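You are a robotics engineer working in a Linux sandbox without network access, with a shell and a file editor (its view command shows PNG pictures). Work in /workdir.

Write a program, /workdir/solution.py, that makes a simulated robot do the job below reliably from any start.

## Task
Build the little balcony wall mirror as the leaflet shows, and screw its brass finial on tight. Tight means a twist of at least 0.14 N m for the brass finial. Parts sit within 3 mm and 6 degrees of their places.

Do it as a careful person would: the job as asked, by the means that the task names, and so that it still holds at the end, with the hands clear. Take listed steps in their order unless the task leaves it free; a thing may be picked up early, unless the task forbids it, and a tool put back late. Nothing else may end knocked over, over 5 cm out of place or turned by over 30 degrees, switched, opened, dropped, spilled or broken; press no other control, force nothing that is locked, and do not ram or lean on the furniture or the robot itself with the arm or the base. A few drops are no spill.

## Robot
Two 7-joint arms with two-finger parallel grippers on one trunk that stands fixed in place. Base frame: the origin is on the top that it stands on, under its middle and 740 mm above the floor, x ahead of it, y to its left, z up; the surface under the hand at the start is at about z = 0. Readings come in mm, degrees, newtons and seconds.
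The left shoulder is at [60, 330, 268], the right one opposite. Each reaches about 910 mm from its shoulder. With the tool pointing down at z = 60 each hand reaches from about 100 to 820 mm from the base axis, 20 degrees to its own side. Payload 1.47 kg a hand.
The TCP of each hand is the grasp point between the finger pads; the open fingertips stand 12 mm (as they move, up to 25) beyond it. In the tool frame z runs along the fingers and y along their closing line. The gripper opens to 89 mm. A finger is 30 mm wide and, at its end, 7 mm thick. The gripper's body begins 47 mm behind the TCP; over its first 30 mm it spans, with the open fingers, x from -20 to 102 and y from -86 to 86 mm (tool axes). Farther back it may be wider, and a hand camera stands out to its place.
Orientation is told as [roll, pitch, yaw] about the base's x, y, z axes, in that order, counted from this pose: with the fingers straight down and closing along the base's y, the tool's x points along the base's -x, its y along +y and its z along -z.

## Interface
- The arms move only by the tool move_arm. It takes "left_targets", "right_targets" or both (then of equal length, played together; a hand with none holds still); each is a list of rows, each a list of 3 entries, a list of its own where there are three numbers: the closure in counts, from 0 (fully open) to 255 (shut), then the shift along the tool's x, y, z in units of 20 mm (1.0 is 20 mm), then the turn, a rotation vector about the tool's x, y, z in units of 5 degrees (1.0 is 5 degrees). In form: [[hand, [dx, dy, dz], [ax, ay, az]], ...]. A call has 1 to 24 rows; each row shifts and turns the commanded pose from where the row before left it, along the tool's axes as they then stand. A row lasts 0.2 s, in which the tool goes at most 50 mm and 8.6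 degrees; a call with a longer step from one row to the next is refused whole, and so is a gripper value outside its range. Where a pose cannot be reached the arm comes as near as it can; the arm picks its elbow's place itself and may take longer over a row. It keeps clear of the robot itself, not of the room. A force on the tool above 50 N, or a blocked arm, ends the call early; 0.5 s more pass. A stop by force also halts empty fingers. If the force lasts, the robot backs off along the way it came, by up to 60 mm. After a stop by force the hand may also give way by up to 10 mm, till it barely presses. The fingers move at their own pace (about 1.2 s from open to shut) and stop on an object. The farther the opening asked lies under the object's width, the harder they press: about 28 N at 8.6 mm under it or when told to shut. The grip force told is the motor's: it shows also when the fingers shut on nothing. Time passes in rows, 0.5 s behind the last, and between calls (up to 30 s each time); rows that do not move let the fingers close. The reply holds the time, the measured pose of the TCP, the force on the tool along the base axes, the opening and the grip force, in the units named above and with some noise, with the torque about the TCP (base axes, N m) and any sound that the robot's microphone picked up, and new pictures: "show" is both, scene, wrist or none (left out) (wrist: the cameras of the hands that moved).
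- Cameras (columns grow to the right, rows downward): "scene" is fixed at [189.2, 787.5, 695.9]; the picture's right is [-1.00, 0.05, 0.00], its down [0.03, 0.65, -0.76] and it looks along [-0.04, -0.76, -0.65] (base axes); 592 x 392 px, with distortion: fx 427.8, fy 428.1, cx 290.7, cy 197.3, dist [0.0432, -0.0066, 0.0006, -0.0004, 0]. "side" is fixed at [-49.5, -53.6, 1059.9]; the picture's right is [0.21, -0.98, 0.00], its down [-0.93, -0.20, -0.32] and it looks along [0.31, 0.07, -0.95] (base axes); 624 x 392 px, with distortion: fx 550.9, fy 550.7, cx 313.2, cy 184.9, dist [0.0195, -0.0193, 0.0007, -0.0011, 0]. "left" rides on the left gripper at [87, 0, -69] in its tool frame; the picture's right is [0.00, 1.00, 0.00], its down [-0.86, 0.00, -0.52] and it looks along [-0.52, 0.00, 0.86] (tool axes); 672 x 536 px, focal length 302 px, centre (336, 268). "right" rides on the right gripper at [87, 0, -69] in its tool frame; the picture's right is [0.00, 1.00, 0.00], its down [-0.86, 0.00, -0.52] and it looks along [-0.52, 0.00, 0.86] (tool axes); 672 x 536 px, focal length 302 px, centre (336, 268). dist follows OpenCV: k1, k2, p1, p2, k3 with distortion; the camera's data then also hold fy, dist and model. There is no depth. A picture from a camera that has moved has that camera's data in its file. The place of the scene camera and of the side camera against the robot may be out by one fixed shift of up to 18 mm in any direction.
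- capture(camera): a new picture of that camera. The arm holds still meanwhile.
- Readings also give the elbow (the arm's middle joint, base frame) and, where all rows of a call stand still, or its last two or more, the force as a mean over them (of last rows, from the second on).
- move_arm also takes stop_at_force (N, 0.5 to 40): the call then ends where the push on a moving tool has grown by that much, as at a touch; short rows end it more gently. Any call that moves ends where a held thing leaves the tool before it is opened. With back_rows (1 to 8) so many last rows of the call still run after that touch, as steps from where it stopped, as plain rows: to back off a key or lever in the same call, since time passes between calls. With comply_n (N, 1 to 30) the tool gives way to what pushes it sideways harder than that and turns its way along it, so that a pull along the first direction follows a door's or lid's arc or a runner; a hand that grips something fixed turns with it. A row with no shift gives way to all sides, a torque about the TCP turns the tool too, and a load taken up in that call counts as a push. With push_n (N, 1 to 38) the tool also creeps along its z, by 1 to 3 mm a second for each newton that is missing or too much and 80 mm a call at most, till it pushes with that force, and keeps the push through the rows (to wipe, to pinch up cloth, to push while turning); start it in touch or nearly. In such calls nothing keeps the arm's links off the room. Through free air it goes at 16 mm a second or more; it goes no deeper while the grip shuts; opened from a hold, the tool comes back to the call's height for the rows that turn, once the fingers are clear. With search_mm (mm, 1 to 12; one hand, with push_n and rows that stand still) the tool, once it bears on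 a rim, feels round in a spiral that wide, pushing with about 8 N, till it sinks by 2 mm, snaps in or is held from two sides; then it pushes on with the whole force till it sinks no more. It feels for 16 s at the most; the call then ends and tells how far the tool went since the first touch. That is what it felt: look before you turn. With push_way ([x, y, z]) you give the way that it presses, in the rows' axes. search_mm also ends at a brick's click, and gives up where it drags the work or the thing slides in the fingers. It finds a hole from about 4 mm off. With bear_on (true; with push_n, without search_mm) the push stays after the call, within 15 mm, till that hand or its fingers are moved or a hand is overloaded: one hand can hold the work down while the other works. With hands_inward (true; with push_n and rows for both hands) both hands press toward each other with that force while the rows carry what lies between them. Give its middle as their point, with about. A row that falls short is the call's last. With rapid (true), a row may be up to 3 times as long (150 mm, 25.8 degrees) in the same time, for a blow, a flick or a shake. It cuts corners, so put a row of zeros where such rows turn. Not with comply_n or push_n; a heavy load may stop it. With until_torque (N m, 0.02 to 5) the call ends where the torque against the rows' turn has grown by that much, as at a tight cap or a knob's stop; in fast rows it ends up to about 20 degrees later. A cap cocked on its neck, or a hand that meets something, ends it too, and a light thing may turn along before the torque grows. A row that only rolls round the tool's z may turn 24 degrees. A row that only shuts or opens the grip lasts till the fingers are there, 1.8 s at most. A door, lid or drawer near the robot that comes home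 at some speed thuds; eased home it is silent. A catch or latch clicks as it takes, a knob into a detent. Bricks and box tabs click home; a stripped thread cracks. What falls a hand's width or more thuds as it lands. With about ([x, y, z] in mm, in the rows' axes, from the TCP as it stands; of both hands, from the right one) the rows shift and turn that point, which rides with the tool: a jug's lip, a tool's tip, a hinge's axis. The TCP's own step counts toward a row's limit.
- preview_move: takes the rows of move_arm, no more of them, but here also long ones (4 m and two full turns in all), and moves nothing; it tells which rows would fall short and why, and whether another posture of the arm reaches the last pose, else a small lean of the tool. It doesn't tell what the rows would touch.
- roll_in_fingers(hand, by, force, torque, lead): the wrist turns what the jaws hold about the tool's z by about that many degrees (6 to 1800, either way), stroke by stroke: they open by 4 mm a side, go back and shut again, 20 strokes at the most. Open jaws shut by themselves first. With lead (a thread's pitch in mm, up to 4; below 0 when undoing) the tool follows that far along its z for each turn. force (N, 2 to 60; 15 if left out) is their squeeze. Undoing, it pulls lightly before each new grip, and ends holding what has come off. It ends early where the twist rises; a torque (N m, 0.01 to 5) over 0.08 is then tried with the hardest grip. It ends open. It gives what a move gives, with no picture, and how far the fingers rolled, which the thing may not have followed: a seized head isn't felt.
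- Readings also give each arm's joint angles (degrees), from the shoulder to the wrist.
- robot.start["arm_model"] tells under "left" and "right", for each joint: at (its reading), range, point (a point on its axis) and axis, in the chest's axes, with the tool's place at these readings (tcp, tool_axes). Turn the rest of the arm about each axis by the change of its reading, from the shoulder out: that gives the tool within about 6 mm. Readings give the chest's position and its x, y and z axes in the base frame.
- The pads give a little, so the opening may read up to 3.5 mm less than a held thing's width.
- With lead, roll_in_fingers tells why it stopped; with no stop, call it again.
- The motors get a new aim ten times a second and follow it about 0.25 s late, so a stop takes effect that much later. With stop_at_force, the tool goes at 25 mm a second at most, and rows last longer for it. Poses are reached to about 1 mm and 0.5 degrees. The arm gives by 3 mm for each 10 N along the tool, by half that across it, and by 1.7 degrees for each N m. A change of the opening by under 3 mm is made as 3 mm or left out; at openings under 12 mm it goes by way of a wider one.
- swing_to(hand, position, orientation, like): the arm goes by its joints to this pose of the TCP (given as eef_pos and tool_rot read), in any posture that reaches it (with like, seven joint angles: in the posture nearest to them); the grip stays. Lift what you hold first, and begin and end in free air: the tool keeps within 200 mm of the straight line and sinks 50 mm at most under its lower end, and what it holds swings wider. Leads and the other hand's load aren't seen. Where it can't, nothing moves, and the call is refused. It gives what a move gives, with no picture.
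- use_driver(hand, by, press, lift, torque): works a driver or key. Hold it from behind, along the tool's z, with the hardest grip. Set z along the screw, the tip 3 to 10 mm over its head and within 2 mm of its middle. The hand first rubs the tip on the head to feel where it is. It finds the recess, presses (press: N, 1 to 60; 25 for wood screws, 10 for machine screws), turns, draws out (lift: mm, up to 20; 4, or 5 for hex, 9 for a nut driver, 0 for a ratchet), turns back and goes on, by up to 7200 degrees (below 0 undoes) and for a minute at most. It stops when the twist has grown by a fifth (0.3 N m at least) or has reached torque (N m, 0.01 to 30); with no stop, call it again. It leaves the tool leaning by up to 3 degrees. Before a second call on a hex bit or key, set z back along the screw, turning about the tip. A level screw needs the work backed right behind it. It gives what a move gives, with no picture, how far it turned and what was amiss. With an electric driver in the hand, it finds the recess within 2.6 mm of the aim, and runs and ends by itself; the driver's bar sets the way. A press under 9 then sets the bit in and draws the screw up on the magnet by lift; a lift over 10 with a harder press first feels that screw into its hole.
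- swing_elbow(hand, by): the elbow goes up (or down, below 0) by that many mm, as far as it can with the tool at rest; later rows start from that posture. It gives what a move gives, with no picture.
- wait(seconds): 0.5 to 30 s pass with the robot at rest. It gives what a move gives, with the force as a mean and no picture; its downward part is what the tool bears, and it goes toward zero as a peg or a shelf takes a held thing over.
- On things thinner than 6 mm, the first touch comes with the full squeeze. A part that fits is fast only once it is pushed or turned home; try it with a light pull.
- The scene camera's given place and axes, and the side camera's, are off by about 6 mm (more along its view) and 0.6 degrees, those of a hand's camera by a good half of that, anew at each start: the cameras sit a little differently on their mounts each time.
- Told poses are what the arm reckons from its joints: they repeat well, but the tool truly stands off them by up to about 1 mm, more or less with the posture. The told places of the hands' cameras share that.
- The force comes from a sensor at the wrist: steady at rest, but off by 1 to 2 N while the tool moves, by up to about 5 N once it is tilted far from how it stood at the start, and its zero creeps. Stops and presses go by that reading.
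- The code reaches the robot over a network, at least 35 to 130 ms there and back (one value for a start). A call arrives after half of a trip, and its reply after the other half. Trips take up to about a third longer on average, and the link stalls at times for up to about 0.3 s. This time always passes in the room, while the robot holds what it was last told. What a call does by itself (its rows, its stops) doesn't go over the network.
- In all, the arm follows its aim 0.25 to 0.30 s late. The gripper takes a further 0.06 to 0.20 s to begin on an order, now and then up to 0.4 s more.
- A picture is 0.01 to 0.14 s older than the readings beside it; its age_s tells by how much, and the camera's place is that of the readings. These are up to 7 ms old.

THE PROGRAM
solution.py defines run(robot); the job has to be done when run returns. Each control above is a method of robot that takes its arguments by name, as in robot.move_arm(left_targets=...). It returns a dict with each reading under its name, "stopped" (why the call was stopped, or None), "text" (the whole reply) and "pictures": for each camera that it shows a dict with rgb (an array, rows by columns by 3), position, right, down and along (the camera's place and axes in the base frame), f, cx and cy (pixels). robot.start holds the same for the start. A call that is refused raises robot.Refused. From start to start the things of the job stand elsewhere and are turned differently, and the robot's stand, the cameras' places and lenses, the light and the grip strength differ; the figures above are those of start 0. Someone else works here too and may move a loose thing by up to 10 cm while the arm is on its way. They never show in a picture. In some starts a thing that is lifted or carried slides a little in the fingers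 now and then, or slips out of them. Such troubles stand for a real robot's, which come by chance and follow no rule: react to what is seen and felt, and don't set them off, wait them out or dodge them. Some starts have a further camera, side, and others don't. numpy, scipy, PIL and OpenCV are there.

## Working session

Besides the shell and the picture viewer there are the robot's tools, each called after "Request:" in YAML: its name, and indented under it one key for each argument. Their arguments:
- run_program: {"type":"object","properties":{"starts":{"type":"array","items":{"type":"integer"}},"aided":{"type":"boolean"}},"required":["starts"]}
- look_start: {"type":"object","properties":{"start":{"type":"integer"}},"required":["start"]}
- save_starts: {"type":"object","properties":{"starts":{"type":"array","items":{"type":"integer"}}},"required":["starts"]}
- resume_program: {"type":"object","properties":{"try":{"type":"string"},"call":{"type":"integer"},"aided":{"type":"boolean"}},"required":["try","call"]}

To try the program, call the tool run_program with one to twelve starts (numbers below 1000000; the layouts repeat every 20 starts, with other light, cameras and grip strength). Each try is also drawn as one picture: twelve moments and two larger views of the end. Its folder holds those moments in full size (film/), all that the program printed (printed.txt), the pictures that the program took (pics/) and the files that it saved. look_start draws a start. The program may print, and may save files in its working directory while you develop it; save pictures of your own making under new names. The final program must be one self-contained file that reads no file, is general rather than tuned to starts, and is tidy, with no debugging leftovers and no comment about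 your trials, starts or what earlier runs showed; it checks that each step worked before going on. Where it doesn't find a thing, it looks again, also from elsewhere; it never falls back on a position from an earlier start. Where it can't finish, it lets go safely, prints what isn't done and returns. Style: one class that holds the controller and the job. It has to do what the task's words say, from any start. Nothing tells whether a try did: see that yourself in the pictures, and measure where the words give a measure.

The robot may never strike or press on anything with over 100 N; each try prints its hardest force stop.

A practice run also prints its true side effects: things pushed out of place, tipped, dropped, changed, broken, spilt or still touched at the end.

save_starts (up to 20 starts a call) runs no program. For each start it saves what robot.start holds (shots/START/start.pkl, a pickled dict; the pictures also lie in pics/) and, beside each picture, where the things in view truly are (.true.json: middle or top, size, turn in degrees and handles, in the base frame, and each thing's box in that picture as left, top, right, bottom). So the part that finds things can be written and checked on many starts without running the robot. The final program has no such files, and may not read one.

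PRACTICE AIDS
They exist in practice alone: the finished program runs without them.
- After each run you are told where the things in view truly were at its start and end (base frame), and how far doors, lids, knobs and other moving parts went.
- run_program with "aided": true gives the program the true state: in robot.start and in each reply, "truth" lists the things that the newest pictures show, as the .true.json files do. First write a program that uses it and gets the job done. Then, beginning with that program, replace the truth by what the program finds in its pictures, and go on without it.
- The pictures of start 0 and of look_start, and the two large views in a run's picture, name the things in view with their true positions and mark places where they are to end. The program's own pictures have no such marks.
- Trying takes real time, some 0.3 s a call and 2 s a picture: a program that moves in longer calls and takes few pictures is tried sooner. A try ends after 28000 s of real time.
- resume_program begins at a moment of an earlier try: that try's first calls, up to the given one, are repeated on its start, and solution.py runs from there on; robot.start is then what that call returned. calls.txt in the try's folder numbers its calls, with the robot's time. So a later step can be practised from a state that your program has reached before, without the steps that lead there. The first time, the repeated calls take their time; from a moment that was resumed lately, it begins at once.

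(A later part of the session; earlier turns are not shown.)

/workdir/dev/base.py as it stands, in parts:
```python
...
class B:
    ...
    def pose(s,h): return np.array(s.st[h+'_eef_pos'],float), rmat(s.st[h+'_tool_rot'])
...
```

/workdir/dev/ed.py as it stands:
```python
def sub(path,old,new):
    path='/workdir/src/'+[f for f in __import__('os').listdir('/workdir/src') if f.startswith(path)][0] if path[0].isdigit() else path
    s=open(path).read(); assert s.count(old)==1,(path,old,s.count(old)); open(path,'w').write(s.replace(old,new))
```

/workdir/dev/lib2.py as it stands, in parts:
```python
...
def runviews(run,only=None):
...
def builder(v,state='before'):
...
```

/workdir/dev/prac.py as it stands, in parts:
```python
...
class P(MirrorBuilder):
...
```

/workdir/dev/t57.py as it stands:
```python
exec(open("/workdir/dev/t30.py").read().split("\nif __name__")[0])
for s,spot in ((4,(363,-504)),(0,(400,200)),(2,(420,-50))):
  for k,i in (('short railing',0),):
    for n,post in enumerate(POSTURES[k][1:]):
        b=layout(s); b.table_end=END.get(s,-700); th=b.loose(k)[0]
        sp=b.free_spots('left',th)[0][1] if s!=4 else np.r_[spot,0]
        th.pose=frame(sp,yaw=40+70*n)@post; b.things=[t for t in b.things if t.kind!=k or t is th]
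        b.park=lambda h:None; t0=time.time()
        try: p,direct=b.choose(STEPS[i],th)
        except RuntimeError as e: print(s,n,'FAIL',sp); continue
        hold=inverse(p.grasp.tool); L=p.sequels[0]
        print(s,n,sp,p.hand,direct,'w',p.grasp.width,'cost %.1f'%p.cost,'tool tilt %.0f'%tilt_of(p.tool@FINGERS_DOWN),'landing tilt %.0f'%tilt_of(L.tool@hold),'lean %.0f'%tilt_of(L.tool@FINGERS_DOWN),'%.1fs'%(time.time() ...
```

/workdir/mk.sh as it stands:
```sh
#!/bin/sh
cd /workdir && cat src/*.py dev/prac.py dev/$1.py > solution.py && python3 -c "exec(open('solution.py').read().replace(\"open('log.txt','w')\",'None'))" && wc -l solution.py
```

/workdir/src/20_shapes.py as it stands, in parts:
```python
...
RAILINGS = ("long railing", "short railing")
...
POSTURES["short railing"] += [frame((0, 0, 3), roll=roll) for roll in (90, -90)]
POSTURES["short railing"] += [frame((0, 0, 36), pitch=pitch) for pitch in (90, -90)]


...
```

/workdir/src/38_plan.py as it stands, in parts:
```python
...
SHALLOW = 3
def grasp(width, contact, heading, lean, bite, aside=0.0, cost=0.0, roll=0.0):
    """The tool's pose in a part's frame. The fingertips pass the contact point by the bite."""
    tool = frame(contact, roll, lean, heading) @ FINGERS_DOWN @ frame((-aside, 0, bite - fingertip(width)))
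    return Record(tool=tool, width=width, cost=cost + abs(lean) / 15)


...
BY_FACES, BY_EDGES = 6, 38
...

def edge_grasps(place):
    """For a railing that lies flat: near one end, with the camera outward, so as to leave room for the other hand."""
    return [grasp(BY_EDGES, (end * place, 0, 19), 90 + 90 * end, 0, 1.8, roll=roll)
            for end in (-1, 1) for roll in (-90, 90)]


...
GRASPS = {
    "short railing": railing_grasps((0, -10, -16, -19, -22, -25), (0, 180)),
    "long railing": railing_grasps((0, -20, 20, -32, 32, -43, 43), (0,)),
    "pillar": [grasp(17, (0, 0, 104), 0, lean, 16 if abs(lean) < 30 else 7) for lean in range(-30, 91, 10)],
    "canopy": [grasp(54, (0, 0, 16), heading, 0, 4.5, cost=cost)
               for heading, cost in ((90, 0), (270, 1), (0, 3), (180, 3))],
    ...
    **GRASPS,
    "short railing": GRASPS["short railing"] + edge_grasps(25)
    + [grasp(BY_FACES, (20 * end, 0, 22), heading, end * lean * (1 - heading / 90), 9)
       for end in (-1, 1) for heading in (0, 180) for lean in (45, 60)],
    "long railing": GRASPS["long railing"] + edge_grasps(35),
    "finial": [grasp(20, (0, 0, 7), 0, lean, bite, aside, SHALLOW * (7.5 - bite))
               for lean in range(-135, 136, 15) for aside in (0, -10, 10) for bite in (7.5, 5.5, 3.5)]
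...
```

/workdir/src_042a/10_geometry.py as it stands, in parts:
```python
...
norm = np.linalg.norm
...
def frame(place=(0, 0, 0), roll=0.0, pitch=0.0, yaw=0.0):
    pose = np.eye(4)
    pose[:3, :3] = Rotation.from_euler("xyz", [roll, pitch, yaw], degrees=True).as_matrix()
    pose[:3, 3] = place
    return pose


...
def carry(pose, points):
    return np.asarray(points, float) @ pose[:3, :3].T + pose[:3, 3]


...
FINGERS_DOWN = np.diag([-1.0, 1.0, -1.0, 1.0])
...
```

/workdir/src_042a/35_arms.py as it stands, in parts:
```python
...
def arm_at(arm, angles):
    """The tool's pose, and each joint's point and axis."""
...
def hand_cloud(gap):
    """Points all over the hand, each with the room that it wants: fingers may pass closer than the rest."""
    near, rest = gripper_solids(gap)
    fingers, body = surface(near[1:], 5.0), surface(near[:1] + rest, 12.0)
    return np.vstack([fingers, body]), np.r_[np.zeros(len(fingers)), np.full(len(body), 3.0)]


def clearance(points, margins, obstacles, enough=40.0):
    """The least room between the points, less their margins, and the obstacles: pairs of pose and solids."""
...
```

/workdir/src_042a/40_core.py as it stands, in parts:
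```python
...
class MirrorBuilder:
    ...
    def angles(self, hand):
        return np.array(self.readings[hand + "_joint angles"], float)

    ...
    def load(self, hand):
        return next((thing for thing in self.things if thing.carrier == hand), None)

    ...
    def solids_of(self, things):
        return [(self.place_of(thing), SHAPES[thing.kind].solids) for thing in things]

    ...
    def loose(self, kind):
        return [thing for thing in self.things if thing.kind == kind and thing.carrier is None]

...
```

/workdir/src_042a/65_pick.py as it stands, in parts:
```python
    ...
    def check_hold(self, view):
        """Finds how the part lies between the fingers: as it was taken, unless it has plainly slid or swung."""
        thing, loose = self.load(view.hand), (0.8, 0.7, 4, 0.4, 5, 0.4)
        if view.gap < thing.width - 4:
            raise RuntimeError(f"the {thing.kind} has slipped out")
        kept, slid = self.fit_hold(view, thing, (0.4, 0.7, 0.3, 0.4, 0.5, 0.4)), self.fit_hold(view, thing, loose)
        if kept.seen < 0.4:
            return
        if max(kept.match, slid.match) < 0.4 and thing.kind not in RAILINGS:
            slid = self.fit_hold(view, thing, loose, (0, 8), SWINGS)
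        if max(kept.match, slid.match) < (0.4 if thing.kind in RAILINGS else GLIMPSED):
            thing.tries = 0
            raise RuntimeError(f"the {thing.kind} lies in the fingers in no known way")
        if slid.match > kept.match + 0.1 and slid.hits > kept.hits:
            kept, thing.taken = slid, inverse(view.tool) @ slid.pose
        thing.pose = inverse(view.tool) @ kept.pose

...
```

View /workdir/pics/a.png

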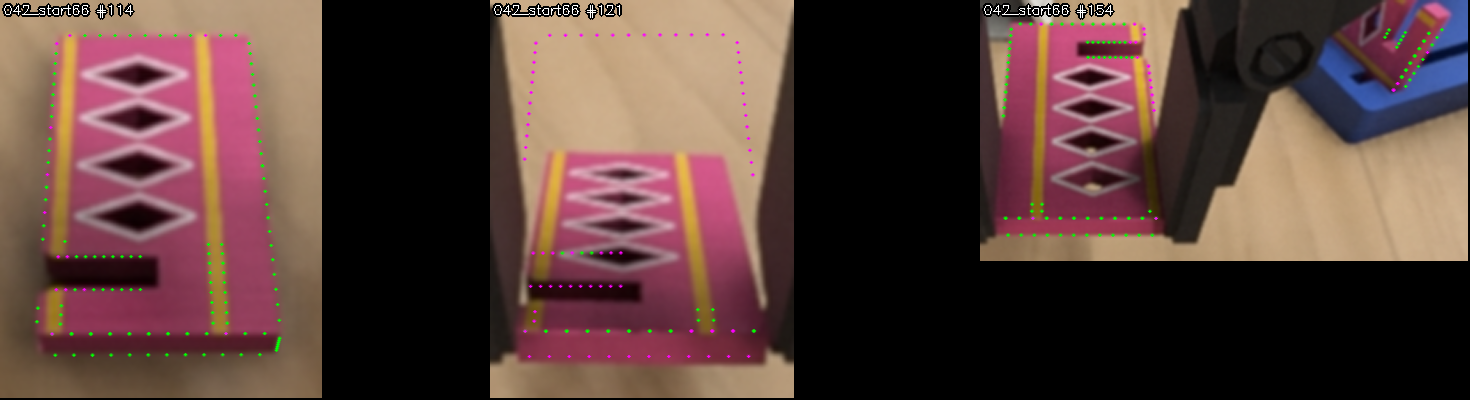

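```bash
cd /workdir; f(){ sed -n "/$2/,\$p" runs/042_start$1/log.txt | cut -c1-190 | grep -v "^PRESS\|sill True\|leads_on False\|seat .*None" | sed 's/ leal:[^ ]* .*sils:[^ ]*//; s/ pilp.*//' | head -$3; }; echo --- 65; f 65 TOPPLED 30; echo --- 70;  sed -n '/STEP 2/,$p' runs/042_start70/log.txt | cut -c1-230 | grep -v "^PRESS\|sill True\|leads_on False\|seat .*None" | sed 's/ leal:[^ ]* .*sils:[^ ]*//; s/ pilp.*//' | head -22; grep -B8 "stopped on its way" runs/042_start63/log.txt | cut -c1-230 | sed 's/ leal:[^ ]* .*sils:[^ ]*//; s/ pilp.*//'
```

```text
--- 65
TOPPLED [500. 300.   0.]
STASH 1 call 106
==== STEP 1 short railing t148
plan left land short railing [507.7 291.3   3. ] y72.5 t90.0 0.2s 4 previews cost 27.6 tool [497.1 320.8  25.3] hd -108 lean 0 local [ 25.  -22.3  19. ]
plan right land short railing [507.7 291.3   3. ] y72.5 t90.0 0.1s 0 previews None
#120 review left 2.4s: canc:0.98 lonr:0.69 shor:0.86
#123 review left 1.8s: canc:0.98 lonr:0.69 shor:0.94
#130 hold short railing m0.84 s1.00 m0.83 s1.00  [-0.3, 0.2, -0.0, -0.2, 0.3, 0.2] gap 38.0
#130 HANDOVER left
#133 hold short railing m0.81 s1.00 m0.79 s1.00  [0.0, -0.1, 0.0, -0.1, -0.1, -0.0] gap 38.0
#141 HANDED right 6
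#142 hold short railing m0.95 s1.00 m0.95 s1.00  [-0.6, -1.0, -0.1, -0.3, -0.1, 0.2] gap 6.0
leads_on True [280.  -60.1   0. ] y179.8 t0.2 0.0s
#151 review right 1.3s: canc:0.98 lonr:0.69 shor:1.00(e27,-4,90)
plan right land short railing [320.8 -60.2  35.4] y179.7 t90.0 0.4s 4 previews cost 9.3 tool [287.7 -60.   66.5] hd -180 lean 45 local [-31.1   0.   33.1]
#158 review right 1.3s: canc:0.99 lonr:0.69 shor:0.99(e23,174,90)
#161 review right 1.4s: canc:1.00 lonr:0.69 shor:0.99
plan right seat short railing [280.8 -59.8  -0.1] y180.0 t0.0 0.1s 4 previews cost 2.5 tool [290.8 -59.8  45.5] hd -180 lean -0 local [-10.    0.   45.7]
#168 review right 1.1s: canc:1.00 lonr:0.69 shor:1.00(e23,178,90)
plan right land short railing [315.  -60.1  35.8] y179.8 t90.0 0.4s 4 previews cost 9.3 tool [281.9 -60.   66.9] hd -180 lean 45 local [31.1 -0.  33.1]
#175 review right 1.2s: canc:1.00 lonr:0.69 shor:1.00(e22,-29,90)
#178 review right 1.4s: canc:1.00 lonr:0.69 shor:0.85(e22,-14,90)
SETBACK #183 RuntimeError: the fingers missed the short railing | add add fetch pick clasp
==== STEP 1 short railing t249
plan right land short railing [313.6 -59.7  35.7] y-179.9 t90.0 0.4s 4 previews cost 9.3 tool [280.5 -59.8  66.8] hd -180 lean 45 local [31.1 -0.  33.1]
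#191 review right 2.2s: canc:1.00 lonr:0.69 shor:1.00(e36,175,0)
plan right land short railing [256.8 -58.8  36. ] y1.3 t90.0 0.6s 4 previews cost 9.4 tool [299.6 -57.9  45. ] hd 1 lean 55 local [ 9.  -0.  42.8]
#198 review right 1.4s: canc:1.00 lonr:0.69 shor:1.00(e38,-177,-0)
plan right land short railing [313.6 -57.6  36. ] y-178.9 t90.0 0.4s 4 previews cost 9.3 tool [280.5 -58.3  67.1] hd -179 lean 45 local [31.1 -0.  33.1]
#205 review right 1.6s: canc:1.00 lonr:0.69 shor:0.76(e21,0,-90)
--- 70
==== STEP 2 long railing t292
plan left land long railing [430.5  76.8   2.8] y-156.0 t90.0 0.3s 4 previews cost 27.4 tool [454.7 108.4  25. ] hd -156 lean 0 local [ 35.  -22.3  19. ]
plan right land long railing [430.5  76.8   2.8] y-156.0 t90.0 0.6s 6 previews cost 30.8 tool [390.8  79.9  25. ] hd 24 lean -0 local [35.  22.3 19. ]
#235 review left 2.1s: canc:1.00 lonr:0.78
#238 review left 1.7s: canc:1.00 lonr:0.91
#245 hold long railing m0.86 s1.00 m0.85 s1.00  [-0.4, 0.4, 0.1, 0.2, -0.1, 0.1] gap 38.2
#245 HANDOVER left
   #246 t329 swing_to {} -> [361.5  60.1 159.8] F [0.4 0.6 0.6] gap 0.0 | stopped (left hand): the held thing left the tool; the commanded pose is now the measured one | heard: thud
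SETBACK #246 RuntimeError: the left hand is stopped on its way | add add fetch hand_over hand_over travel swing
==== STEP 2 long railing t333
plan left land long railing [278.9  59.    3.4] y121.8 t90.2 0.1s 0 previews None
plan right land long railing [278.9  59.    3.4] y121.8 t90.2 0.1s 0 previews None
SETBACK #252 RuntimeError: there is no way to take the long railing | add add fetch choose
==== STEP 2 long railing t352
plan left land long railing [279.1  59.1   3.2] y121.8 t90.2 0.1s 0 previews None
plan right land long railing [279.1  59.1   3.2] y121.8 t90.2 0.1s 0 previews None
SETBACK #259 RuntimeError: there is no way to take the long railing | add add fetch choose
==== STEP 2 long railing t369
plan left land long railing [279.3  59.1   3.1] y121.8 t90.3 0.1s 0 previews None
plan right land long railing [279.3  59.1   3.1] y121.8 t90.3 0.1s 0 previews None
SETBACK #265 RuntimeError: there is no way to take the long railing | add add fetch choose
==== STEP 2 long railing t385
leads_on True [380.1 470.1   0. ] y-30.3 t0.4 0.0s
PRESS short railing short 7.1 at [401.9, 457.8, 47.6] F [0.0, -0.2, 1.0] T [0.03, 0.0, 0.0] #156
#160 review left 1.6s: canc:0.97 lonr:0.62 shor:0.94
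plan left seat short railing [380.9 469.6  -0. ] y-29.7 t0.2 0.1s 4 previews cost 3.6 tool [372.1 474.4  45.7] hd -30 lean 0 local [-10.    0.   45.7]
#167 review left 2.4s: canc:0.97 lonr:0.62 shor:0.96
#170 review left 1.8s: canc:0.97 lonr:0.62 shor:1.00
#177 hold short railing m0.87 s1.00 m0.87 s1.00  [0.1, 0.5, -0.0, 0.1, -0.1, 0.2] gap 6.1
   #181 t273 swing_to {} -> [429.7 402.1 214.7] F [ 1.2 -7.2  0.1] gap 0.0 | stopped (left hand): the held thing left the tool; the commanded pose is now the measured one | head pan, tilt: [-12.3, 61.0] heard: thud
SETBACK #181 RuntimeError: the left hand is stopped on its way | add add insert line_up travel swing swing
```

```bash
cd /workdir; cat > /tmp/e.py <<'E'
exec(open('/workdir/dev/ed.py').read())
sub('20','''POSTURES["short railing"] += [frame((0, 0, 36), pitch=pitch) for pitch in (90, -90)]
''','')
sub('38','''    "short railing": GRASPS["short railing"] + edge_grasps(25)
    + [grasp(BY_FACES, (20 * end, 0, 22), heading, end * lean * (1 - heading / 90), 9)
       for end in (-1, 1) for heading in (0, 180) for lean in (45, 60)],
    "long railing": GRASPS["long railing"] + edge_grasps(35),
''','''    "short railing": GRASPS["short railing"] + edge_grasps((25, 31)),
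    "long railing": GRASPS["long railing"] + edge_grasps((30, 45, 70)),
''')
sub('38','''def edge_grasps(place):
    """For a railing that lies flat: near one end, with the camera outward, so as to leave room for the other hand."""
    return [grasp(BY_EDGES, (end * place, 0, 19), 90 + 90 * end, 0, 1.8, roll=roll)
            for end in (-1, 1) for roll in (-90, 90)]
''','''def edge_grasps(places):
    """For a railing that lies flat: near one end, with the camera outward, so as to leave room for the other hand."""
    return [grasp(BY_EDGES, (end * x, 0, 19), 90 + 90 * end, 0, bite, cost=x / 5 - SHALLOW * bite, roll=roll)
            for x in places for end in (-1, 1) for roll in (-90, 90) for bite in (1.8, 1.0, 0.0)]
''')
sub('65','''< 0.4 and thing.kind not in RAILINGS:''','''< 0.4 and thing.width != BY_FACES:''')
E
python3 /tmp/e.py; sed -n '/STEP 1/,$p' runs/042_start63/log.txt | grep -A14 "stopped on its way" | cut -c1-190 | grep -v "^PRESS\|sill True\|leads_on False\|seat .*None" | sed 's/ leal:[^ ]* .*sils:[^ ]*//; s/ pilp.*//'
```

```text
SETBACK #181 RuntimeError: the left hand is stopped on its way | add add insert line_up travel swing swing
==== STEP 1 short railing t277
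plan left seat short railing [397.8 445.7  -1.1] y-44.5 t0.2 0.1s 4 previews cost 4.6 tool [396.1 447.5  44.4] hd -45 lean -10 local [-2.7  0.  45.4]
#194 review left 2.3s: canc:0.97 lonr:0.63 shor:0.96
#197 review left 2.0s: canc:0.97 lonr:0.63(e3,0,0) shor:1.00
#204 hold short railing m0.94 s1.00 m0.94 s1.00  [-0.4, 0.2, -0.2, -0.0, -0.2, -0.2] gap 6.1
#210 hold short railing m0.83 s1.00 m0.83 s1.00  [0.1, 0.0, -0.0, 0.0, 0.3, -0.1] gap 6.1
#213 hold short railing m0.75 s1.00 m0.76 s1.00  [0.1, 0.0, -0.1, -0.0, -0.2, -0.0] gap 6.1
#221 hold short railing m0.78 s0.90 m0.79 s0.90  [-0.2, -0.2, 0.0, -0.0, -0.2, 0.2] gap 6.1
#225 SEAT short railing True m0.98 s0.90 [0.1, 0.1, 0.0, -0.5, 0.6, 0.4, 0.6]
```

```bash
cd /workdir; ./mk.sh run_t; awk 'length>120{print FILENAME": "FNR}' src/*.py; timeout 200 python3 dev/t57.py
```

```text
2026 solution.py
4 0 [ 363 -504    0] right False w 38 cost 23.3 tool tilt 0 landing tilt 90 lean 0 1.0s
4 1 [ 363 -504    0] right False w 38 cost 23.4 tool tilt 0 landing tilt 90 lean 0 0.9s
0 0 [320. 560.   0.] left False w 38 cost 24.3 tool tilt 0 landing tilt 90 lean 0 0.9s
0 1 [320. 560.   0.] left False w 38 cost 24.7 tool tilt 0 landing tilt 90 lean 0 0.9s
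2 0 [420. 260.   0.] left False w 38 cost 22.9 tool tilt 0 landing tilt 90 lean 0 1.0s
2 1 [420. 260.   0.] left False w 38 cost 22.9 tool tilt 0 landing tilt 90 lean 0 1.0s
```

Request:
run_program:
  starts: [62,66,69,70,44,65,67,61]
  aided: true

```text
start 62: the program ran to its end; ended at 392 s after 295 calls; force stops 0; side effects: none; picture: runs/043_start62/film.png
truly, at the start (base frame, mm): mirror wall sill middle [255.0, 89.0, 88.0], turned 79.0 degrees; short railing middle [251.0, 412.0, 24.0], turned -101.0 degrees; short railing middle [233.0, 318.0, 24.0], turned -101.0 degrees; long railing middle [300.0, 353.0, 24.0], turned -101.0 degrees; turned pillar middle [197.0, 414.0, 66.0], turned -101.0 degrees; turned pillar middle [182.0, 335.0, 66.0], turned -101.0 degrees; red canopy middle [304.0, -222.0, 16.0], turned -91.0 degrees; white dome middle [39.0, -208.0, 14.0], turned 51.0 degrees; brass finial middle [122.0, -161.0, 10.0], turned -119.0 degrees; balcony mirror leaflet middle [492.0, -254.0, 133.0], turned -94.0 degrees
truly, at the end (base frame, mm): mirror wall sill middle [257.0, 91.0, 88.0], turned 79.0 degrees; short railing middle [249.0, 25.0, 30.0], turned 169.0 degrees; short railing middle [275.0, 154.0, 30.0], turned 169.0 degrees; long railing middle [286.0, 85.0, 30.0], turned -101.0 degrees; turned pillar middle [197.0, 414.0, 66.0], turned -101.0 degrees; turned pillar middle [182.0, 335.0, 66.0], turned -101.0 degrees; red canopy middle [304.0, -222.0, 16.0], turned -91.0 degrees; white dome middle [39.0, -208.0, 14.0], turned 51.0 degrees; brass finial middle [122.0, -161.0, 10.0], turned -119.0 degrees; railing tray middle [246.0, 364.0, 8.0], turned -101.0 degrees; canopy tray middle [265.0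, -222.0, 7.0], turned -91.0 degrees; balcony mirror leaflet middle [492.0, -254.0, 133.0], turned -94.0 degrees

start 66: the program ran to its end; ended at 605 s after 410 calls; force stops 0; side effects: none; picture: runs/043_start66/film.png
truly, at the start (base frame, mm): mirror wall sill middle [233.0, 60.0, 88.0], turned -156.0 degrees; short railing middle [264.0, 485.0, 24.0], turned -90.0 degrees; short railing middle [264.0, 389.0, 24.0], turned -90.0 degrees; long railing middle [324.0, 436.0, 24.0], turned -90.0 degrees; turned pillar middle [211.0, 477.0, 66.0], turned -90.0 degrees; turned pillar middle [211.0, 397.0, 66.0], turned -90.0 degrees; red canopy middle [299.0, -150.0, 16.0], turned -90.0 degrees; white dome middle [204.0, -105.0, 19.0], turned -90.0 degrees; brass finial middle [116.0, -88.0, 10.0], turned -7.0 degrees; balcony mirror leaflet middle [520.0, -133.0, 133.0], turned -89.0 degrees; canopy tray middle [260.0, -150.0, 7.0], turned -90.0 degrees
truly, at the end (base frame, mm): mirror wall sill middle [234.0, 61.0, 88.0], turned -156.0 degrees; short railing middle [172.0, 39.0, 30.0], turned -66.0 degrees; short railing middle [292.0, 93.0, 30.0], turned -66.0 degrees; long railing middle [222.0, 88.0, 30.0], turned -155.0 degrees; turned pillar middle [211.0, 477.0, 66.0], turned -90.0 degrees; turned pillar middle [210.0, 397.0, 66.0], turned -90.0 degrees; red canopy middle [299.0, -150.0, 16.0], turned -90.0 degrees; white dome middle [204.0, -105.0, 19.0], turned -90.0 degrees; brass finial middle [116.0, -88.0, 10.0], turned -7.0 degrees; canopy tray middle [260.0, -150.0, 7.0], turned -90.0 degrees; balcony mirror leaflet middle [523.0, -128.0, 133.0], turned -90.0 degrees; railing tray middle [269.0, 437.0, 8.0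], turned -90.0 degrees
Setback: the left hand is stopped on its way.
Setback: the left hand is stopped on its way.

start 69: the program ran to its end; ended at 428 s after 340 calls; force stops 0; side effects: none; picture: runs/043_start69/film.png
truly, at the start (base frame, mm): mirror wall sill middle [258.0, 0.0, 88.0], turned 12.0 degrees; short railing middle [288.0, 469.0, 24.0], turned -80.0 degrees; short railing middle [304.0, 374.0, 24.0], turned -80.0 degrees; long railing middle [355.0, 432.0, 24.0], turned -80.0 degrees; turned pillar middle [237.0, 452.0, 66.0], turned -80.0 degrees; turned pillar middle [250.0, 373.0, 66.0], turned -80.0 degrees; red canopy middle [339.0, -192.0, 16.0], turned -90.0 degrees; white dome middle [228.0, -118.0, 19.0], turned 12.0 degrees; brass finial middle [154.0, -189.0, 10.0], turned 140.0 degrees; balcony mirror leaflet middle [570.0, -166.0, 133.0], turned -102.0 degrees; railing tray middle [301.0, 422.0, 8.0], turned -80.0 degrees; canopy tray middle [300.0, -192.0, 7.0], turned -90.0 degrees
truly, at the end (base frame, mm): mirror wall sill middle [258.0, -2.0, 88.0], turned 13.0 degrees; short railing middle [324.0, 8.0, 30.0], turned 103.0 degrees; short railing middle [195.0, -21.0, 30.0], turned 103.0 degrees; long railing middle [265.0, -30.0, 30.0], turned 12.0 degrees; turned pillar middle [236.0, 452.0, 66.0], turned -81.0 degrees; turned pillar middle [250.0, 373.0, 66.0], turned -80.0 degrees; red canopy middle [339.0, -192.0, 16.0], turned -90.0 degrees; white dome middle [228.0, -118.0, 19.0], turned 12.0 degrees; brass finial middle [154.0, -189.0, 10.0], turned 140.0 degrees; canopy tray middle [300.0, -192.0, 7.0], turned -90.0 degrees; balcony mirror leaflet middle [570.0, -166.0, 133.0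], turned -102.0 degrees
Setback: the short railing does not go into its slot.

start 70: the program ran to its end; ended at 456 s after 352 calls; force stops 0; side effects: none; picture: runs/043_start70/film.png
truly, at the start (base frame, mm): mirror wall sill middle [251.0, 0.0, 88.0], turned 121.0 degrees; short railing middle [282.0, 384.0, 24.0], turned -79.0 degrees; short railing middle [300.0, 290.0, 24.0], turned -79.0 degrees; long railing middle [350.0, 348.0, 24.0], turned -79.0 degrees; turned pillar middle [231.0, 366.0, 66.0], turned -79.0 degrees; turned pillar middle [247.0, 287.0, 66.0], turned -79.0 degrees; red canopy middle [349.0, -250.0, 16.0], turned -90.0 degrees; white dome middle [254.0, -205.0, 19.0], turned -90.0 degrees; brass finial middle [171.0, -197.0, 10.0], turned -111.0 degrees; balcony mirror leaflet middle [563.0, -248.0, 133.0], turned -84.0 degrees; railing tray middle [296.0, 338.0, 8.0], turned -79.0 degrees; canopy tray middle [310.0, -250.0, 7.0], turned -90.0 degrees
truly, at the end (base frame, mm): mirror wall sill middle [252.0, 0.0, 88.0], turned 122.0 degrees; short railing middle [222.0, 59.0, 30.0], turned -149.0 degrees; short railing middle [292.0, -54.0, 30.0], turned -148.0 degrees; long railing middle [277.0, 15.0, 30.0], turned -58.0 degrees; turned pillar middle [232.0, 365.0, 66.0], turned -79.0 degrees; turned pillar middle [247.0, 287.0, 66.0], turned -79.0 degrees; red canopy middle [349.0, -250.0, 16.0], turned -90.0 degrees; white dome middle [254.0, -205.0, 19.0], turned -90.0 degrees; brass finial middle [171.0, -197.0, 10.0], turned -111.0 degrees; canopy tray middle [310.0, -250.0, 7.0], turned -90.0 degrees; balcony mirror leaflet middle [563.0, -248.0, 133.0], turned -84.0 degrees; railing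 tray middle [296.0, 338.0, 8.0], turned -79.0 degrees
Setback: the left hand is stopped on its way.

start 44: the program ran to its end; ended at 367 s after 290 calls; force stops 0; side effects: none; picture: runs/043_start44/film.png
truly, at the start (base frame, mm): mirror wall sill middle [235.0, 5.0, 88.0], turned -115.0 degrees; short railing middle [309.0, 324.0, 24.0], turned -91.0 degrees; short railing middle [308.0, 228.0, 24.0], turned -91.0 degrees; long railing middle [369.0, 276.0, 24.0], turned -91.0 degrees; turned pillar middle [256.0, 317.0, 66.0], turned -91.0 degrees; turned pillar middle [255.0, 237.0, 66.0], turned -91.0 degrees; red canopy middle [298.0, -227.0, 16.0], turned 7.0 degrees; white dome middle [140.0, -251.0, 14.0], turned -164.0 degrees; brass finial middle [248.0, -305.0, 21.0], turned -90.0 degrees; balcony mirror leaflet middle [590.0, -204.0, 133.0], turned -98.0 degrees; canopy tray middle [310.0, -250.0, 7.0], turned -90.0 degrees; railing tray middle [314.0, 276.0, 8.0], turned -91.0 degrees
truly, at the end (base frame, mm): mirror wall sill middle [233.0, 4.0, 88.0], turned -115.0 degrees; short railing middle [200.0, -54.0, 30.0], turned -26.0 degrees; short railing middle [257.0, 66.0, 30.0], turned -25.0 degrees; long railing middle [207.0, 16.0, 30.0], turned 65.0 degrees; turned pillar middle [257.0, 317.0, 66.0], turned -91.0 degrees; turned pillar middle [255.0, 237.0, 66.0], turned -91.0 degrees; red canopy middle [298.0, -227.0, 16.0], turned 7.0 degrees; white dome middle [140.0, -251.0, 14.0], turned -164.0 degrees; brass finial middle [248.0, -305.0, 21.0], turned -90.0 degrees; canopy tray middle [310.0, -250.0, 7.0], turned -90.0 degrees; railing tray middle [314.0, 276.0, 8.0], turned -91.0 degrees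; balcony mirror leaflet middle [590.0, -204.0, 133.0], turned -98.0 degrees

start 65: the program ran to its end; ended at 441 s after 346 calls; force stops 0; side effects: none; picture: runs/043_start65/film.png
truly, at the start (base frame, mm): mirror wall sill middle [267.0, 106.0, 88.0], turned -175.0 degrees; short railing middle [270.0, 367.0, 24.0], turned -85.0 degrees; short railing middle [278.0, 272.0, 24.0], turned -85.0 degrees; long railing middle [334.0, 324.0, 24.0], turned -85.0 degrees; turned pillar middle [218.0, 355.0, 66.0], turned -85.0 degrees; turned pillar middle [224.0, 275.0, 66.0], turned -85.0 degrees; red canopy middle [349.0, -250.0, 16.0], turned -90.0 degrees; white dome middle [118.0, -194.0, 14.0], turned -102.0 degrees; brass finial middle [248.0, -305.0, 21.0], turned -90.0 degrees; balcony mirror leaflet middle [592.0, -224.0, 133.0], turned -96.0 degrees; canopy tray middle [310.0, -250.0, 7.0], turned -90.0 degrees; railing tray middle [279.0, 320.0, 8.0], turned -85.0 degrees
truly, at the end (base frame, mm): mirror wall sill middle [265.0, 107.0, 88.0], turned -175.0 degrees; short railing middle [330.0, 118.0, 30.0], turned -85.0 degrees; short railing middle [199.0, 106.0, 30.0], turned -85.0 degrees; long railing middle [263.0, 136.0, 30.0], turned 5.0 degrees; turned pillar middle [218.0, 355.0, 66.0], turned -85.0 degrees; turned pillar middle [225.0, 276.0, 66.0], turned -86.0 degrees; red canopy middle [349.0, -250.0, 16.0], turned -90.0 degrees; white dome middle [118.0, -194.0, 14.0], turned -102.0 degrees; brass finial middle [248.0, -305.0, 21.0], turned -90.0 degrees; railing tray middle [279.0, 320.0, 8.0], turned -85.0 degrees; canopy tray middle [310.0, -250.0, 7.0], turned -90.0 degrees

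start 67: the program ran to its end; ended at 385 s after 293 calls; force stops 0; side effects: none; picture: runs/043_start67/film.png
truly, at the start (base frame, mm): mirror wall sill middle [333.0, 62.0, 88.0], turned 73.0 degrees; short railing middle [304.0, 351.0, 24.0], turned -103.0 degrees; short railing middle [282.0, 257.0, 24.0], turned -103.0 degrees; long railing middle [352.0, 290.0, 24.0], turned -103.0 degrees; turned pillar middle [251.0, 355.0, 66.0], turned -103.0 degrees; turned pillar middle [232.0, 277.0, 66.0], turned -103.0 degrees; red canopy middle [353.0, -187.0, 16.0], turned -90.0 degrees; white dome middle [39.0, -141.0, 14.0], turned -75.0 degrees; brass finial middle [59.0, -231.0, 10.0], turned -71.0 degrees; railing tray middle [298.0, 303.0, 8.0], turned -103.0 degrees; balcony mirror leaflet middle [549.0, -224.0, 133.0], turned -93.0 degrees; canopy tray middle [314.0, -187.0, 7.0], turned -90.0 degrees
truly, at the end (base frame, mm): mirror wall sill middle [334.0, 63.0, 88.0], turned 73.0 degrees; short railing middle [359.0, 124.0, 30.0], turned 163.0 degrees; short railing middle [320.0, -2.0, 30.0], turned 163.0 degrees; long railing middle [363.0, 54.0, 30.0], turned -107.0 degrees; turned pillar middle [251.0, 355.0, 66.0], turned -103.0 degrees; turned pillar middle [232.0, 277.0, 66.0], turned -103.0 degrees; red canopy middle [353.0, -187.0, 16.0], turned -90.0 degrees; white dome middle [39.0, -141.0, 14.0], turned -75.0 degrees; brass finial middle [59.0, -231.0, 10.0], turned -71.0 degrees; railing tray middle [298.0, 303.0, 8.0], turned -103.0 degrees; canopy tray middle [314.0, -187.0, 7.0], turned -90.0 degrees; balcony mirror leaflet middle [549.0, -224.0, 133.0], turned -93.0 degrees

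start 61: the program ran to its end; ended at 458 s after 352 calls; force stops 0; side effects: none; picture: runs/043_start61/film.png
truly, at the start (base frame, mm): mirror wall sill middle [255.0, 125.0, 88.0], turned 40.0 degrees; short railing middle [311.0, 471.0, 24.0], turned -90.0 degrees; short railing middle [312.0, 375.0, 24.0], turned -90.0 degrees; long railing middle [371.0, 423.0, 24.0], turned -90.0 degrees; turned pillar middle [258.0, 463.0, 66.0], turned -90.0 degrees; turned pillar middle [258.0, 383.0, 66.0], turned -90.0 degrees; red canopy middle [349.0, -150.0, 16.0], turned -90.0 degrees; white dome middle [242.0, -87.0, 19.0], turned 47.0 degrees; brass finial middle [122.0, -172.0, 10.0], turned 62.0 degrees; balcony mirror leaflet middle [536.0, -101.0, 133.0], turned -87.0 degrees; canopy tray middle [310.0, -150.0, 7.0], turned -90.0 degrees
truly, at the end (base frame, mm): mirror wall sill middle [257.0, 125.0, 88.0], turned 40.0 degrees; short railing middle [311.0, 164.0, 30.0], turned 130.0 degrees; short railing middle [210.0, 80.0, 30.0], turned 130.0 degrees; long railing middle [276.0, 103.0, 30.0], turned 39.0 degrees; turned pillar middle [258.0, 463.0, 66.0], turned -90.0 degrees; turned pillar middle [259.0, 383.0, 66.0], turned -90.0 degrees; red canopy middle [349.0, -150.0, 16.0], turned -90.0 degrees; white dome middle [242.0, -87.0, 19.0], turned 47.0 degrees; brass finial middle [122.0, -172.0, 10.0], turned 62.0 degrees; canopy tray middle [310.0, -150.0, 7.0], turned -90.0 degrees; balcony mirror leaflet middle [536.0, -101.0, 133.0], turned -87.0 degrees; railing tray middle [317.0, 423.0, 8.0], turned -90.0 degrees
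Setback: the short railing does not go into its seat.
```

```bash
cd /workdir; cp -r src src_043; for s in 66 70; do echo "-- $s"; grep -B4 -A3 "stopped on its way" runs/043_start$s/log.txt | cut -c1-240 | sed 's/ leal:[^ ]* .*sils:[^ ]*//; s/ pilp.*//'; done; python3 - <<'E'
import pickle
V=pickle.load(open('/workdir/runs/043_start66/views.pkl','rb')); last=None
for n,d in V.items():
    for x in d['truth'] or []:
        if 'leaflet' in x['name'] and x['centre']!=last: print(n,d['hand'],x['centre'],x['yaw']); last=x['centre']
E
```

```text
-- 66
#79 review left 1.8s: canc:0.99 lonr:0.62 shor:0.97
#82 review left 1.5s: canc:0.99 lonr:0.60 shor:0.94
#89 hold short railing m0.94 s1.00 m0.94 s1.00  [-0.3, -0.6, -0.3, -0.2, 0.1, 0.2] gap 5.9
   #92 t143 move_arm {'stop_at_force': 6} -> [476.9 376.2  66. ] F [ 0.  -0.1  0.2] gap 0.0 | stopped in row 4 (left hand): the held thing left the tool; the commanded pose is now the measured one | head pan, tilt: [12.2, 65.4]
SETBACK #92 RuntimeError: the left hand is stopped on its way | topple move
plan left seat short railing [447.8 401.5   3.2] y-123.1 t89.8 0.0s 0 previews None
plan right seat short railing [447.8 401.5   3.2] y-123.1 t89.8 0.0s 0 previews None
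plan left land short railing [447.8 401.5   3.2] y-123.1 t89.8 0.6s 4 previews cost 23.2 tool [450.1 370.2  27.3] hd 57 lean 0 local [ 25.  -24.1  19. ]
--
plan left seat long railing [323.4 436.6   4.7] y89.8 t0.1 0.7s 4 previews cost 5.7 tool [323.5 471.4  50.1] hd -90 lean -10 local [-34.7   0.   45.4]
#270 review left 1.1s: canc:0.99 lonr:0.96
#273 review left 0.9s: canc:0.99 lonr:1.00
#280 hold long railing m0.93 s1.00 m0.95 s1.00  [0.4, -0.2, 0.1, -0.4, -0.5, 0.1] gap 5.9
SETBACK #283 RuntimeError: the left hand is stopped on its way | topple move
#287 SHOW long railing m0.64 s0.88 [-2.4, 0.5, 2.0, 0.3, 5.9, -0.3]
TOPPLED [460. 250.   0.]
STASH 2 call 293
-- 70
plan right land long railing [468.8 111.8   2.5] y-152.4 t90.0 1.1s 5 previews cost 29.6 tool [486.6 142.6  26.5] hd -152 lean 0 local [ 30.  -24.1  19. ]
#237 review left 1.6s: canc:1.00 lonr:0.76
#240 review left 1.3s: canc:1.00 lonr:0.90
   #245 t317 move_arm {} -> [486.9 142.2  42. ] F [-0.2  0.4 -0.3] gap 5.0 | stopped in row 4 (left hand): the held thing left the tool; the commanded pose is now the measured one | 
SETBACK #245 RuntimeError: the left hand is stopped on its way | add add fetch pick move
==== STEP 2 long railing t321
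plan left seat long railing [469.5 112.3   2.7] y-151.3 t90.0 0.0s 0 previews None
plan right seat long railing [469.5 112.3   2.7] y-151.3 t90.0 0.0s 0 previews None
3 right [520.0, -133.0, 133.0] -89.0
119 left [523.0, -128.0, 133.0] -90.0
```

```bash
cd /workdir; python3 - <<'E'
import pickle
for r in ('040_start66','041_start66','042_start66','043_start66'):
  V=pickle.load(open('/workdir/runs/%s/views.pkl'%r,'rb')); last=None; ln=None
  for n,d in V.items():
    for x in d['truth'] or []:
        if 'leaflet' in x['name']:
            if x['centre']!=last: print(r,'prev seen',ln,'now',n,d['hand'],x['centre'],x['yaw']); last=x['centre']
            ln=n
E
sed -n 85,125p runs/043_start66/calls.txt | cut -c1-200
```

```text
040_start66 prev seen None now 3 right [520.0, -133.0, 133.0] -89.0
041_start66 prev seen None now 3 right [520.0, -133.0, 133.0] -89.0
041_start66 prev seen 218 now 220 left [532.0, -127.0, 133.0] -92.0
042_start66 prev seen None now 3 right [520.0, -133.0, 133.0] -89.0
043_start66 prev seen None now 3 right [520.0, -133.0, 133.0] -89.0
043_start66 prev seen 72 now 119 left [523.0, -128.0, 133.0] -90.0
85 132.4 s move_arm
86 134.0 s move_arm
87 135.5 s move_arm
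88 136.6 s move_arm
89 136.8 s capture
90 137.0 s preview_move
91 139.7 s swing_to
92 143.0 s move_arm
93 148.0 s move_arm
94 153.2 s swing_to
95 153.3 s capture
96 159.8 s swing_to
97 159.9 s capture
98 161.9 s preview_move
99 163.7 s swing_to
100 163.8 s capture
101 166.2 s preview_move
102 166.5 s preview_move
103 166.6 s preview_move
104 166.8 s preview_move
105 168.9 s move_arm
106 172.2 s swing_to
107 172.3 s capture
108 174.3 s preview_move
109 175.8 s move_arm
110 175.9 s capture
111 177.5 s preview_move
112 178.5 s move_arm
113 179.8 s move_arm
114 181.3 s move_arm
115 182.9 s move_arm
116 184.0 s move_arm
117 184.2 s capture
118 191.5 s swing_to
119 191.6 s capture
120 194.2 s move_arm
121 196.5 s swing_to
122 197.4 s move_arm
123 201.1 s move_arm
124 202.6 s move_arm
125 203.9 s move_arm
```

```bash
cd /workdir; cat > dev/t59.py <<'E'
exec(open('/workdir/dev/lib2.py').read())
for run,a,z in (('043_start66',117,119),('041_start66',218,220)):
    V=runviews(run,[a,z]); 
    print(run,[(n,v.hand) for n,v in V.items()])
    b=builder(V[z],'before'); h=V[z].hand
    A,Z=(np.array(V[n].readings[h+'_joint angles']) for n in (a,z)); print(A,Z)
    L=b.loose('leaflet')[0]; obs=b.solids_of([L]); print(L.pose[:3,3])
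    for j in np.linspace(A,Z,9):
        T,pts,_=arm_at(b.arms[h],j); p,m=hand_cloud(38)
        print(T[:3,3].round(),'hand %.0f'%clearance(carry(T,p),m,obs,400),'arm %.0f'%clearance(np.linspace(pts[3],pts[5],12),60.,obs,400),pts[3].round(),pts[5].round())
E
python3 dev/t59.py; grep -n "#21[0-9]\|#22[0-9]\|REFUSED" runs/041_start66/log.txt | cut -c1-160; sed -n 215,222p runs/041_start66/calls.txt; grep -n "#11[0-9]\|REFUSED" runs/043_start66/log.txt | cut -c1-160;
```

```text
043_start66 [(117, 'left'), (119, 'left')]
[  -4.5   -0.6   -1.2  143.6   -0.5   37.1 -128. ] [ 38.8 -10.7 -26.  145.1  96.1  77.3 133.2]
[ 423.55 -135.61   -0.56]
[451. 370.  88.] hand 210 arm 296 [109. 335. 562.] [376. 362. 335.]
[436. 330.  91.] hand 159 arm 288 [103. 333. 563.] [374. 349. 341.]
[423. 284.  99.] hand 142 arm 282 [ 96. 333. 564.] [373. 337. 347.]
[412. 234. 114.] hand 133 arm 276 [ 90. 334. 564.] [370. 325. 352.]
[405. 182. 138.] hand 98 arm 271 [ 84. 335. 565.] [367. 313. 358.]
[401. 132. 172.] hand 81 arm 267 [ 79. 338. 565.] [364. 302. 363.]
[399.  87. 214.] hand 76 arm 264 [ 74. 342. 565.] [360. 291. 368.]
[400.  50. 264.] hand 90 arm 261 [ 71. 347. 565.] [356. 281. 372.]
[404.  24. 319.] hand 124 arm 259 [ 68. 353. 565.] [352. 271. 376.]
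041_start66 [(218, 'left'), (220, 'left')]
[ 14.9  18.4   0.4 118.5   0.   43.1 -13.5] [ 38.9 -12.4 -25.2 146.7  96.4  76.1 133.6]
[ 425.9  -137.07    0.79]
[551. 196.  86.] hand 48 arm 129 [197. 293. 530.] [477. 216. 332.]
[514. 181.  94.] hand 40 arm 146 [179. 294. 539.] [461. 220. 343.]
[481. 159. 106.] hand 27 arm 164 [160. 298. 546.] [445. 225. 353.]
[451. 132. 124.] hand 24 arm 182 [142. 303. 553.] [428. 231. 361.]
[428. 102. 149.] hand 31 arm 200 [124. 310. 558.] [411. 238. 368.]
[410.  73. 182.] hand 47 arm 218 [107. 319. 562.] [394. 246. 373.]
[399.  47. 222.] hand 72 arm 236 [ 90. 330. 564.] [377. 253. 376.]
[394.  29. 268.] hand 107 arm 252 [ 75. 343. 565.] [360. 261. 377.]
[395.  22. 319.] hand 136 arm 267 [ 61. 358. 564.] [343. 269. 376.]
72:#211 review left 1.3s: leal:1.00 rait:0.90 cant:0.98 sils:0.85 canc:0.97 lonr:0.64 pilp:0.83 pilp:0.89 domd:0.96 finf:0.91
73:#218 hold long railing m0.51 s1.00 m0.52 s1.00  [-0.5, -0.2, 0.1, 0.1, -0.1, 0.2] gap 38.1
74:#218 HANDOVER left
75:#220 hold long railing m0.53 s1.00 m0.54 s1.00  [-0.2, 0.1, -0.0, -0.1, 0.1, -0.1] gap 38.1
76:#228 HANDED right 6
77:#229 hold long railing m0.90 s0.92 m0.91 s0.89  [-0.4, 0.7, -0.2, 0.0, -0.1, -0.1] gap 5.9
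215 299.7 s move_arm
216 301.2 s move_arm
217 302.3 s move_arm
218 302.5 s capture
219 307.4 s swing_to
220 307.5 s capture
221 309.5 s move_arm
222 312.6 s swing_to
43:#110 review left 1.3s: leal:1.00 rait:0.89(e4,-0,0) cant:1.00 sils:0.75 canc:0.99 lonr:0.64 shor:0.83 pilp:0.86 pilp:0.88 domd:1.00 finf:0.92
44:#117 hold short railing m0.76 s1.00 m0.77 s1.00  [-0.4, -0.3, -0.2, 0.0, 0.2, 0.0] gap 38.1
45:#117 HANDOVER left
46:#119 hold short railing m0.74 s1.00 m0.74 s1.00  [-0.2, 0.0, -0.0, -0.0, 0.0, -0.1] gap 38.1
103:   REFUSED swing_to it found no way there; nothing moved
```

```bash
cd /workdir; cat > dev/run_x.py <<'E'
def leaf(robot):
    r=robot.capture(camera='scene'); return [(x['centre'],x['yaw']) for x in r.get('truth') or [] if 'leaflet' in x['name']]
def run(robot):
    b=P(robot); print(leaf(robot)); h='left'; b.closures[h]=255
    A=b.angles(h); Z=np.array([38.8,-10.7,-26.,145.1,96.1,77.3,133.2])
    G=arm_at(b.arms[h],Z)[0]
    turn = Rotation.from_matrix((G @ FINGERS_DOWN)[:3, :3]).as_euler("xyz", degrees=True)
    r=robot.swing_to(hand=h,position=G[:3,3].tolist(),orientation=turn.tolist(),like=Z.tolist()); print(r['text'][-300:]); print(leaf(robot))
E
./mk.sh run_x
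```

```text
2016 solution.py
```

Request:
resume_program:
  try: "043_start66"
  call: 117
  aided: true

```text
start 66: the program ran to its end; ended at 192 s after 3 calls; force stops 0; side effects: jh side1 is still touched; picture: runs/044_start66/film.png
truly, at the start (base frame, mm): mirror wall sill middle [233.0, 60.0, 88.0], turned -156.0 degrees; short railing middle [264.0, 485.0, 24.0], turned -90.0 degrees; short railing middle [264.0, 389.0, 24.0], turned -90.0 degrees; long railing middle [324.0, 436.0, 24.0], turned -90.0 degrees; turned pillar middle [211.0, 477.0, 66.0], turned -90.0 degrees; turned pillar middle [211.0, 397.0, 66.0], turned -90.0 degrees; red canopy middle [299.0, -150.0, 16.0], turned -90.0 degrees; white dome middle [204.0, -105.0, 19.0], turned -90.0 degrees; brass finial middle [116.0, -88.0, 10.0], turned -7.0 degrees; balcony mirror leaflet middle [520.0, -133.0, 133.0], turned -89.0 degrees; canopy tray middle [260.0, -150.0, 7.0], turned -90.0 degrees
truly, at the end (base frame, mm): mirror wall sill middle [233.0, 61.0, 88.0], turned -155.0 degrees; short railing middle [430.0, 0.0, 319.0], turned 180.0 degrees; short railing middle [291.0, 93.0, 30.0], turned -66.0 degrees; long railing middle [324.0, 436.0, 24.0], turned -90.0 degrees; turned pillar middle [211.0, 477.0, 66.0], turned -90.0 degrees; turned pillar middle [210.0, 397.0, 66.0], turned -90.0 degrees; red canopy middle [299.0, -150.0, 16.0], turned -90.0 degrees; white dome middle [204.0, -105.0, 19.0], turned -90.0 degrees; brass finial middle [116.0, -88.0, 10.0], turned -7.0 degrees; balcony mirror leaflet middle [520.0, -131.0, 133.0], turned -90.0 degrees; canopy tray middle [260.0, -150.0, 7.0], turned -90.0 degrees
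[]
ue: [0.02, -0.02, 0.02]
right_finger_gap: 88.8
right_gripper_force: 0.1
right_joint angles: [-26.3, -10.9, -1.2, 86.4, -0.3, 104.4, -27.8]
right_elbow: [56.1, -329.0, 566.0]
chest position: [0.1, 0.1, 268.1]
chest axes: [[1.0, 0.0, 0.0], [0.0, 1.0, 0.0], [0.0, 0.0, 1.0]]
head pan, tilt: [12.2, 65.4]
[([520.0, -131.0, 133.0], -90.0)]
```

View /workdir/runs/044_start66/film.png

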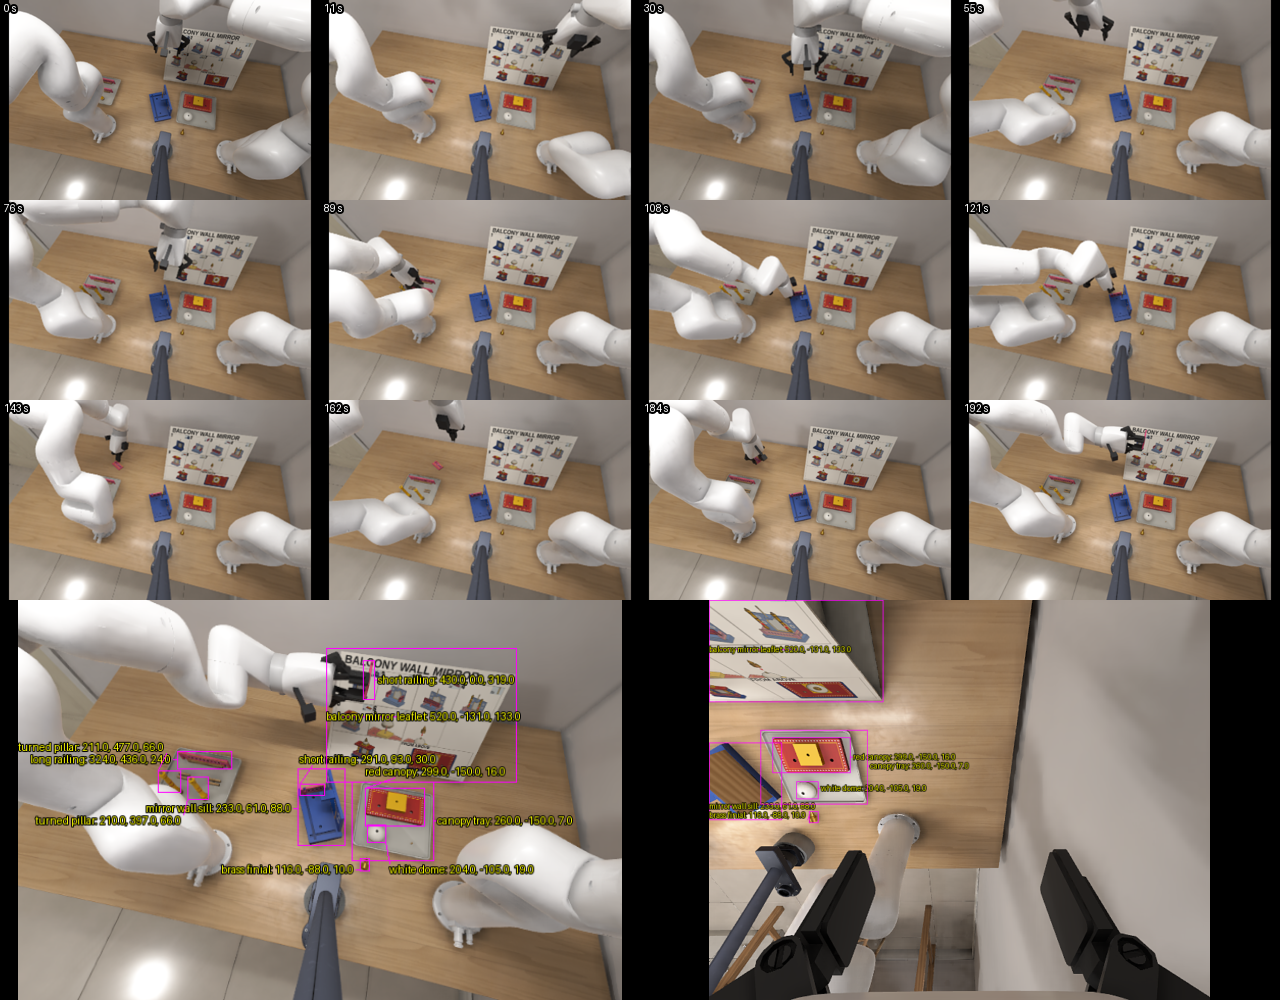

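```bash
cd /workdir; python3 - <<'E'
import pickle,glob,numpy as np
cnt=0
for f in sorted(glob.glob('/workdir/runs/0[34]*/views.pkl')):
  r=f.split('/')[-2]
  if r<'036': continue
  V=pickle.load(open(f,'rb')) or {}; last={}; cnt+=1
  for n,d in V.items():
    for x in d['truth'] or []:
        if 'leaflet' in x['name'] or 'tray' in x['name']:
            k=x['name']
            if k in last and np.linalg.norm(np.subtract(x['centre'],last[k][1]))>2.5: print(r,k,last[k][0],n,d['hand'],last[k][1],x['centre'])
            last[k]=(n,x['centre'])
print(cnt)
E
cat > dev/run_x.py <<'E'
def leaf(robot,c):
    r=robot.capture(camera=c); return [(x['centre'],x['yaw']) for x in r.get('truth') or [] if 'leaflet' in x['name']]
def run(robot):
    b=P(robot); h='left'; b.closures[h]=255; print([leaf(robot,c) for c in ('left','right')])
    A=b.angles(h); Z=np.array([38.8,-10.7,-26.,145.1,96.1,77.3,133.2])
    for j in np.linspace(A,Z,5)[1:].tolist()+[A,Z,A,Z]:
        G=arm_at(b.arms[h],np.array(j))[0]
        turn = Rotation.from_matrix((G @ FINGERS_DOWN)[:3, :3]).as_euler("xyz", degrees=True)
        r=robot.swing_to(hand=h,position=G[:3,3].tolist(),orientation=turn.tolist(),like=list(j)); print(r['time'],r['left_joint angles'],[leaf(robot,c) for c in ('right','scene')])
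E
./mk.sh run_x
```

```text
041_start66 balcony mirror leaflet 218 220 left [520.0, -133.0, 133.0] [532.0, -127.0, 133.0]
043_start66 balcony mirror leaflet 72 119 left [520.0, -133.0, 133.0] [523.0, -128.0, 133.0]
63
2017 solution.py
```

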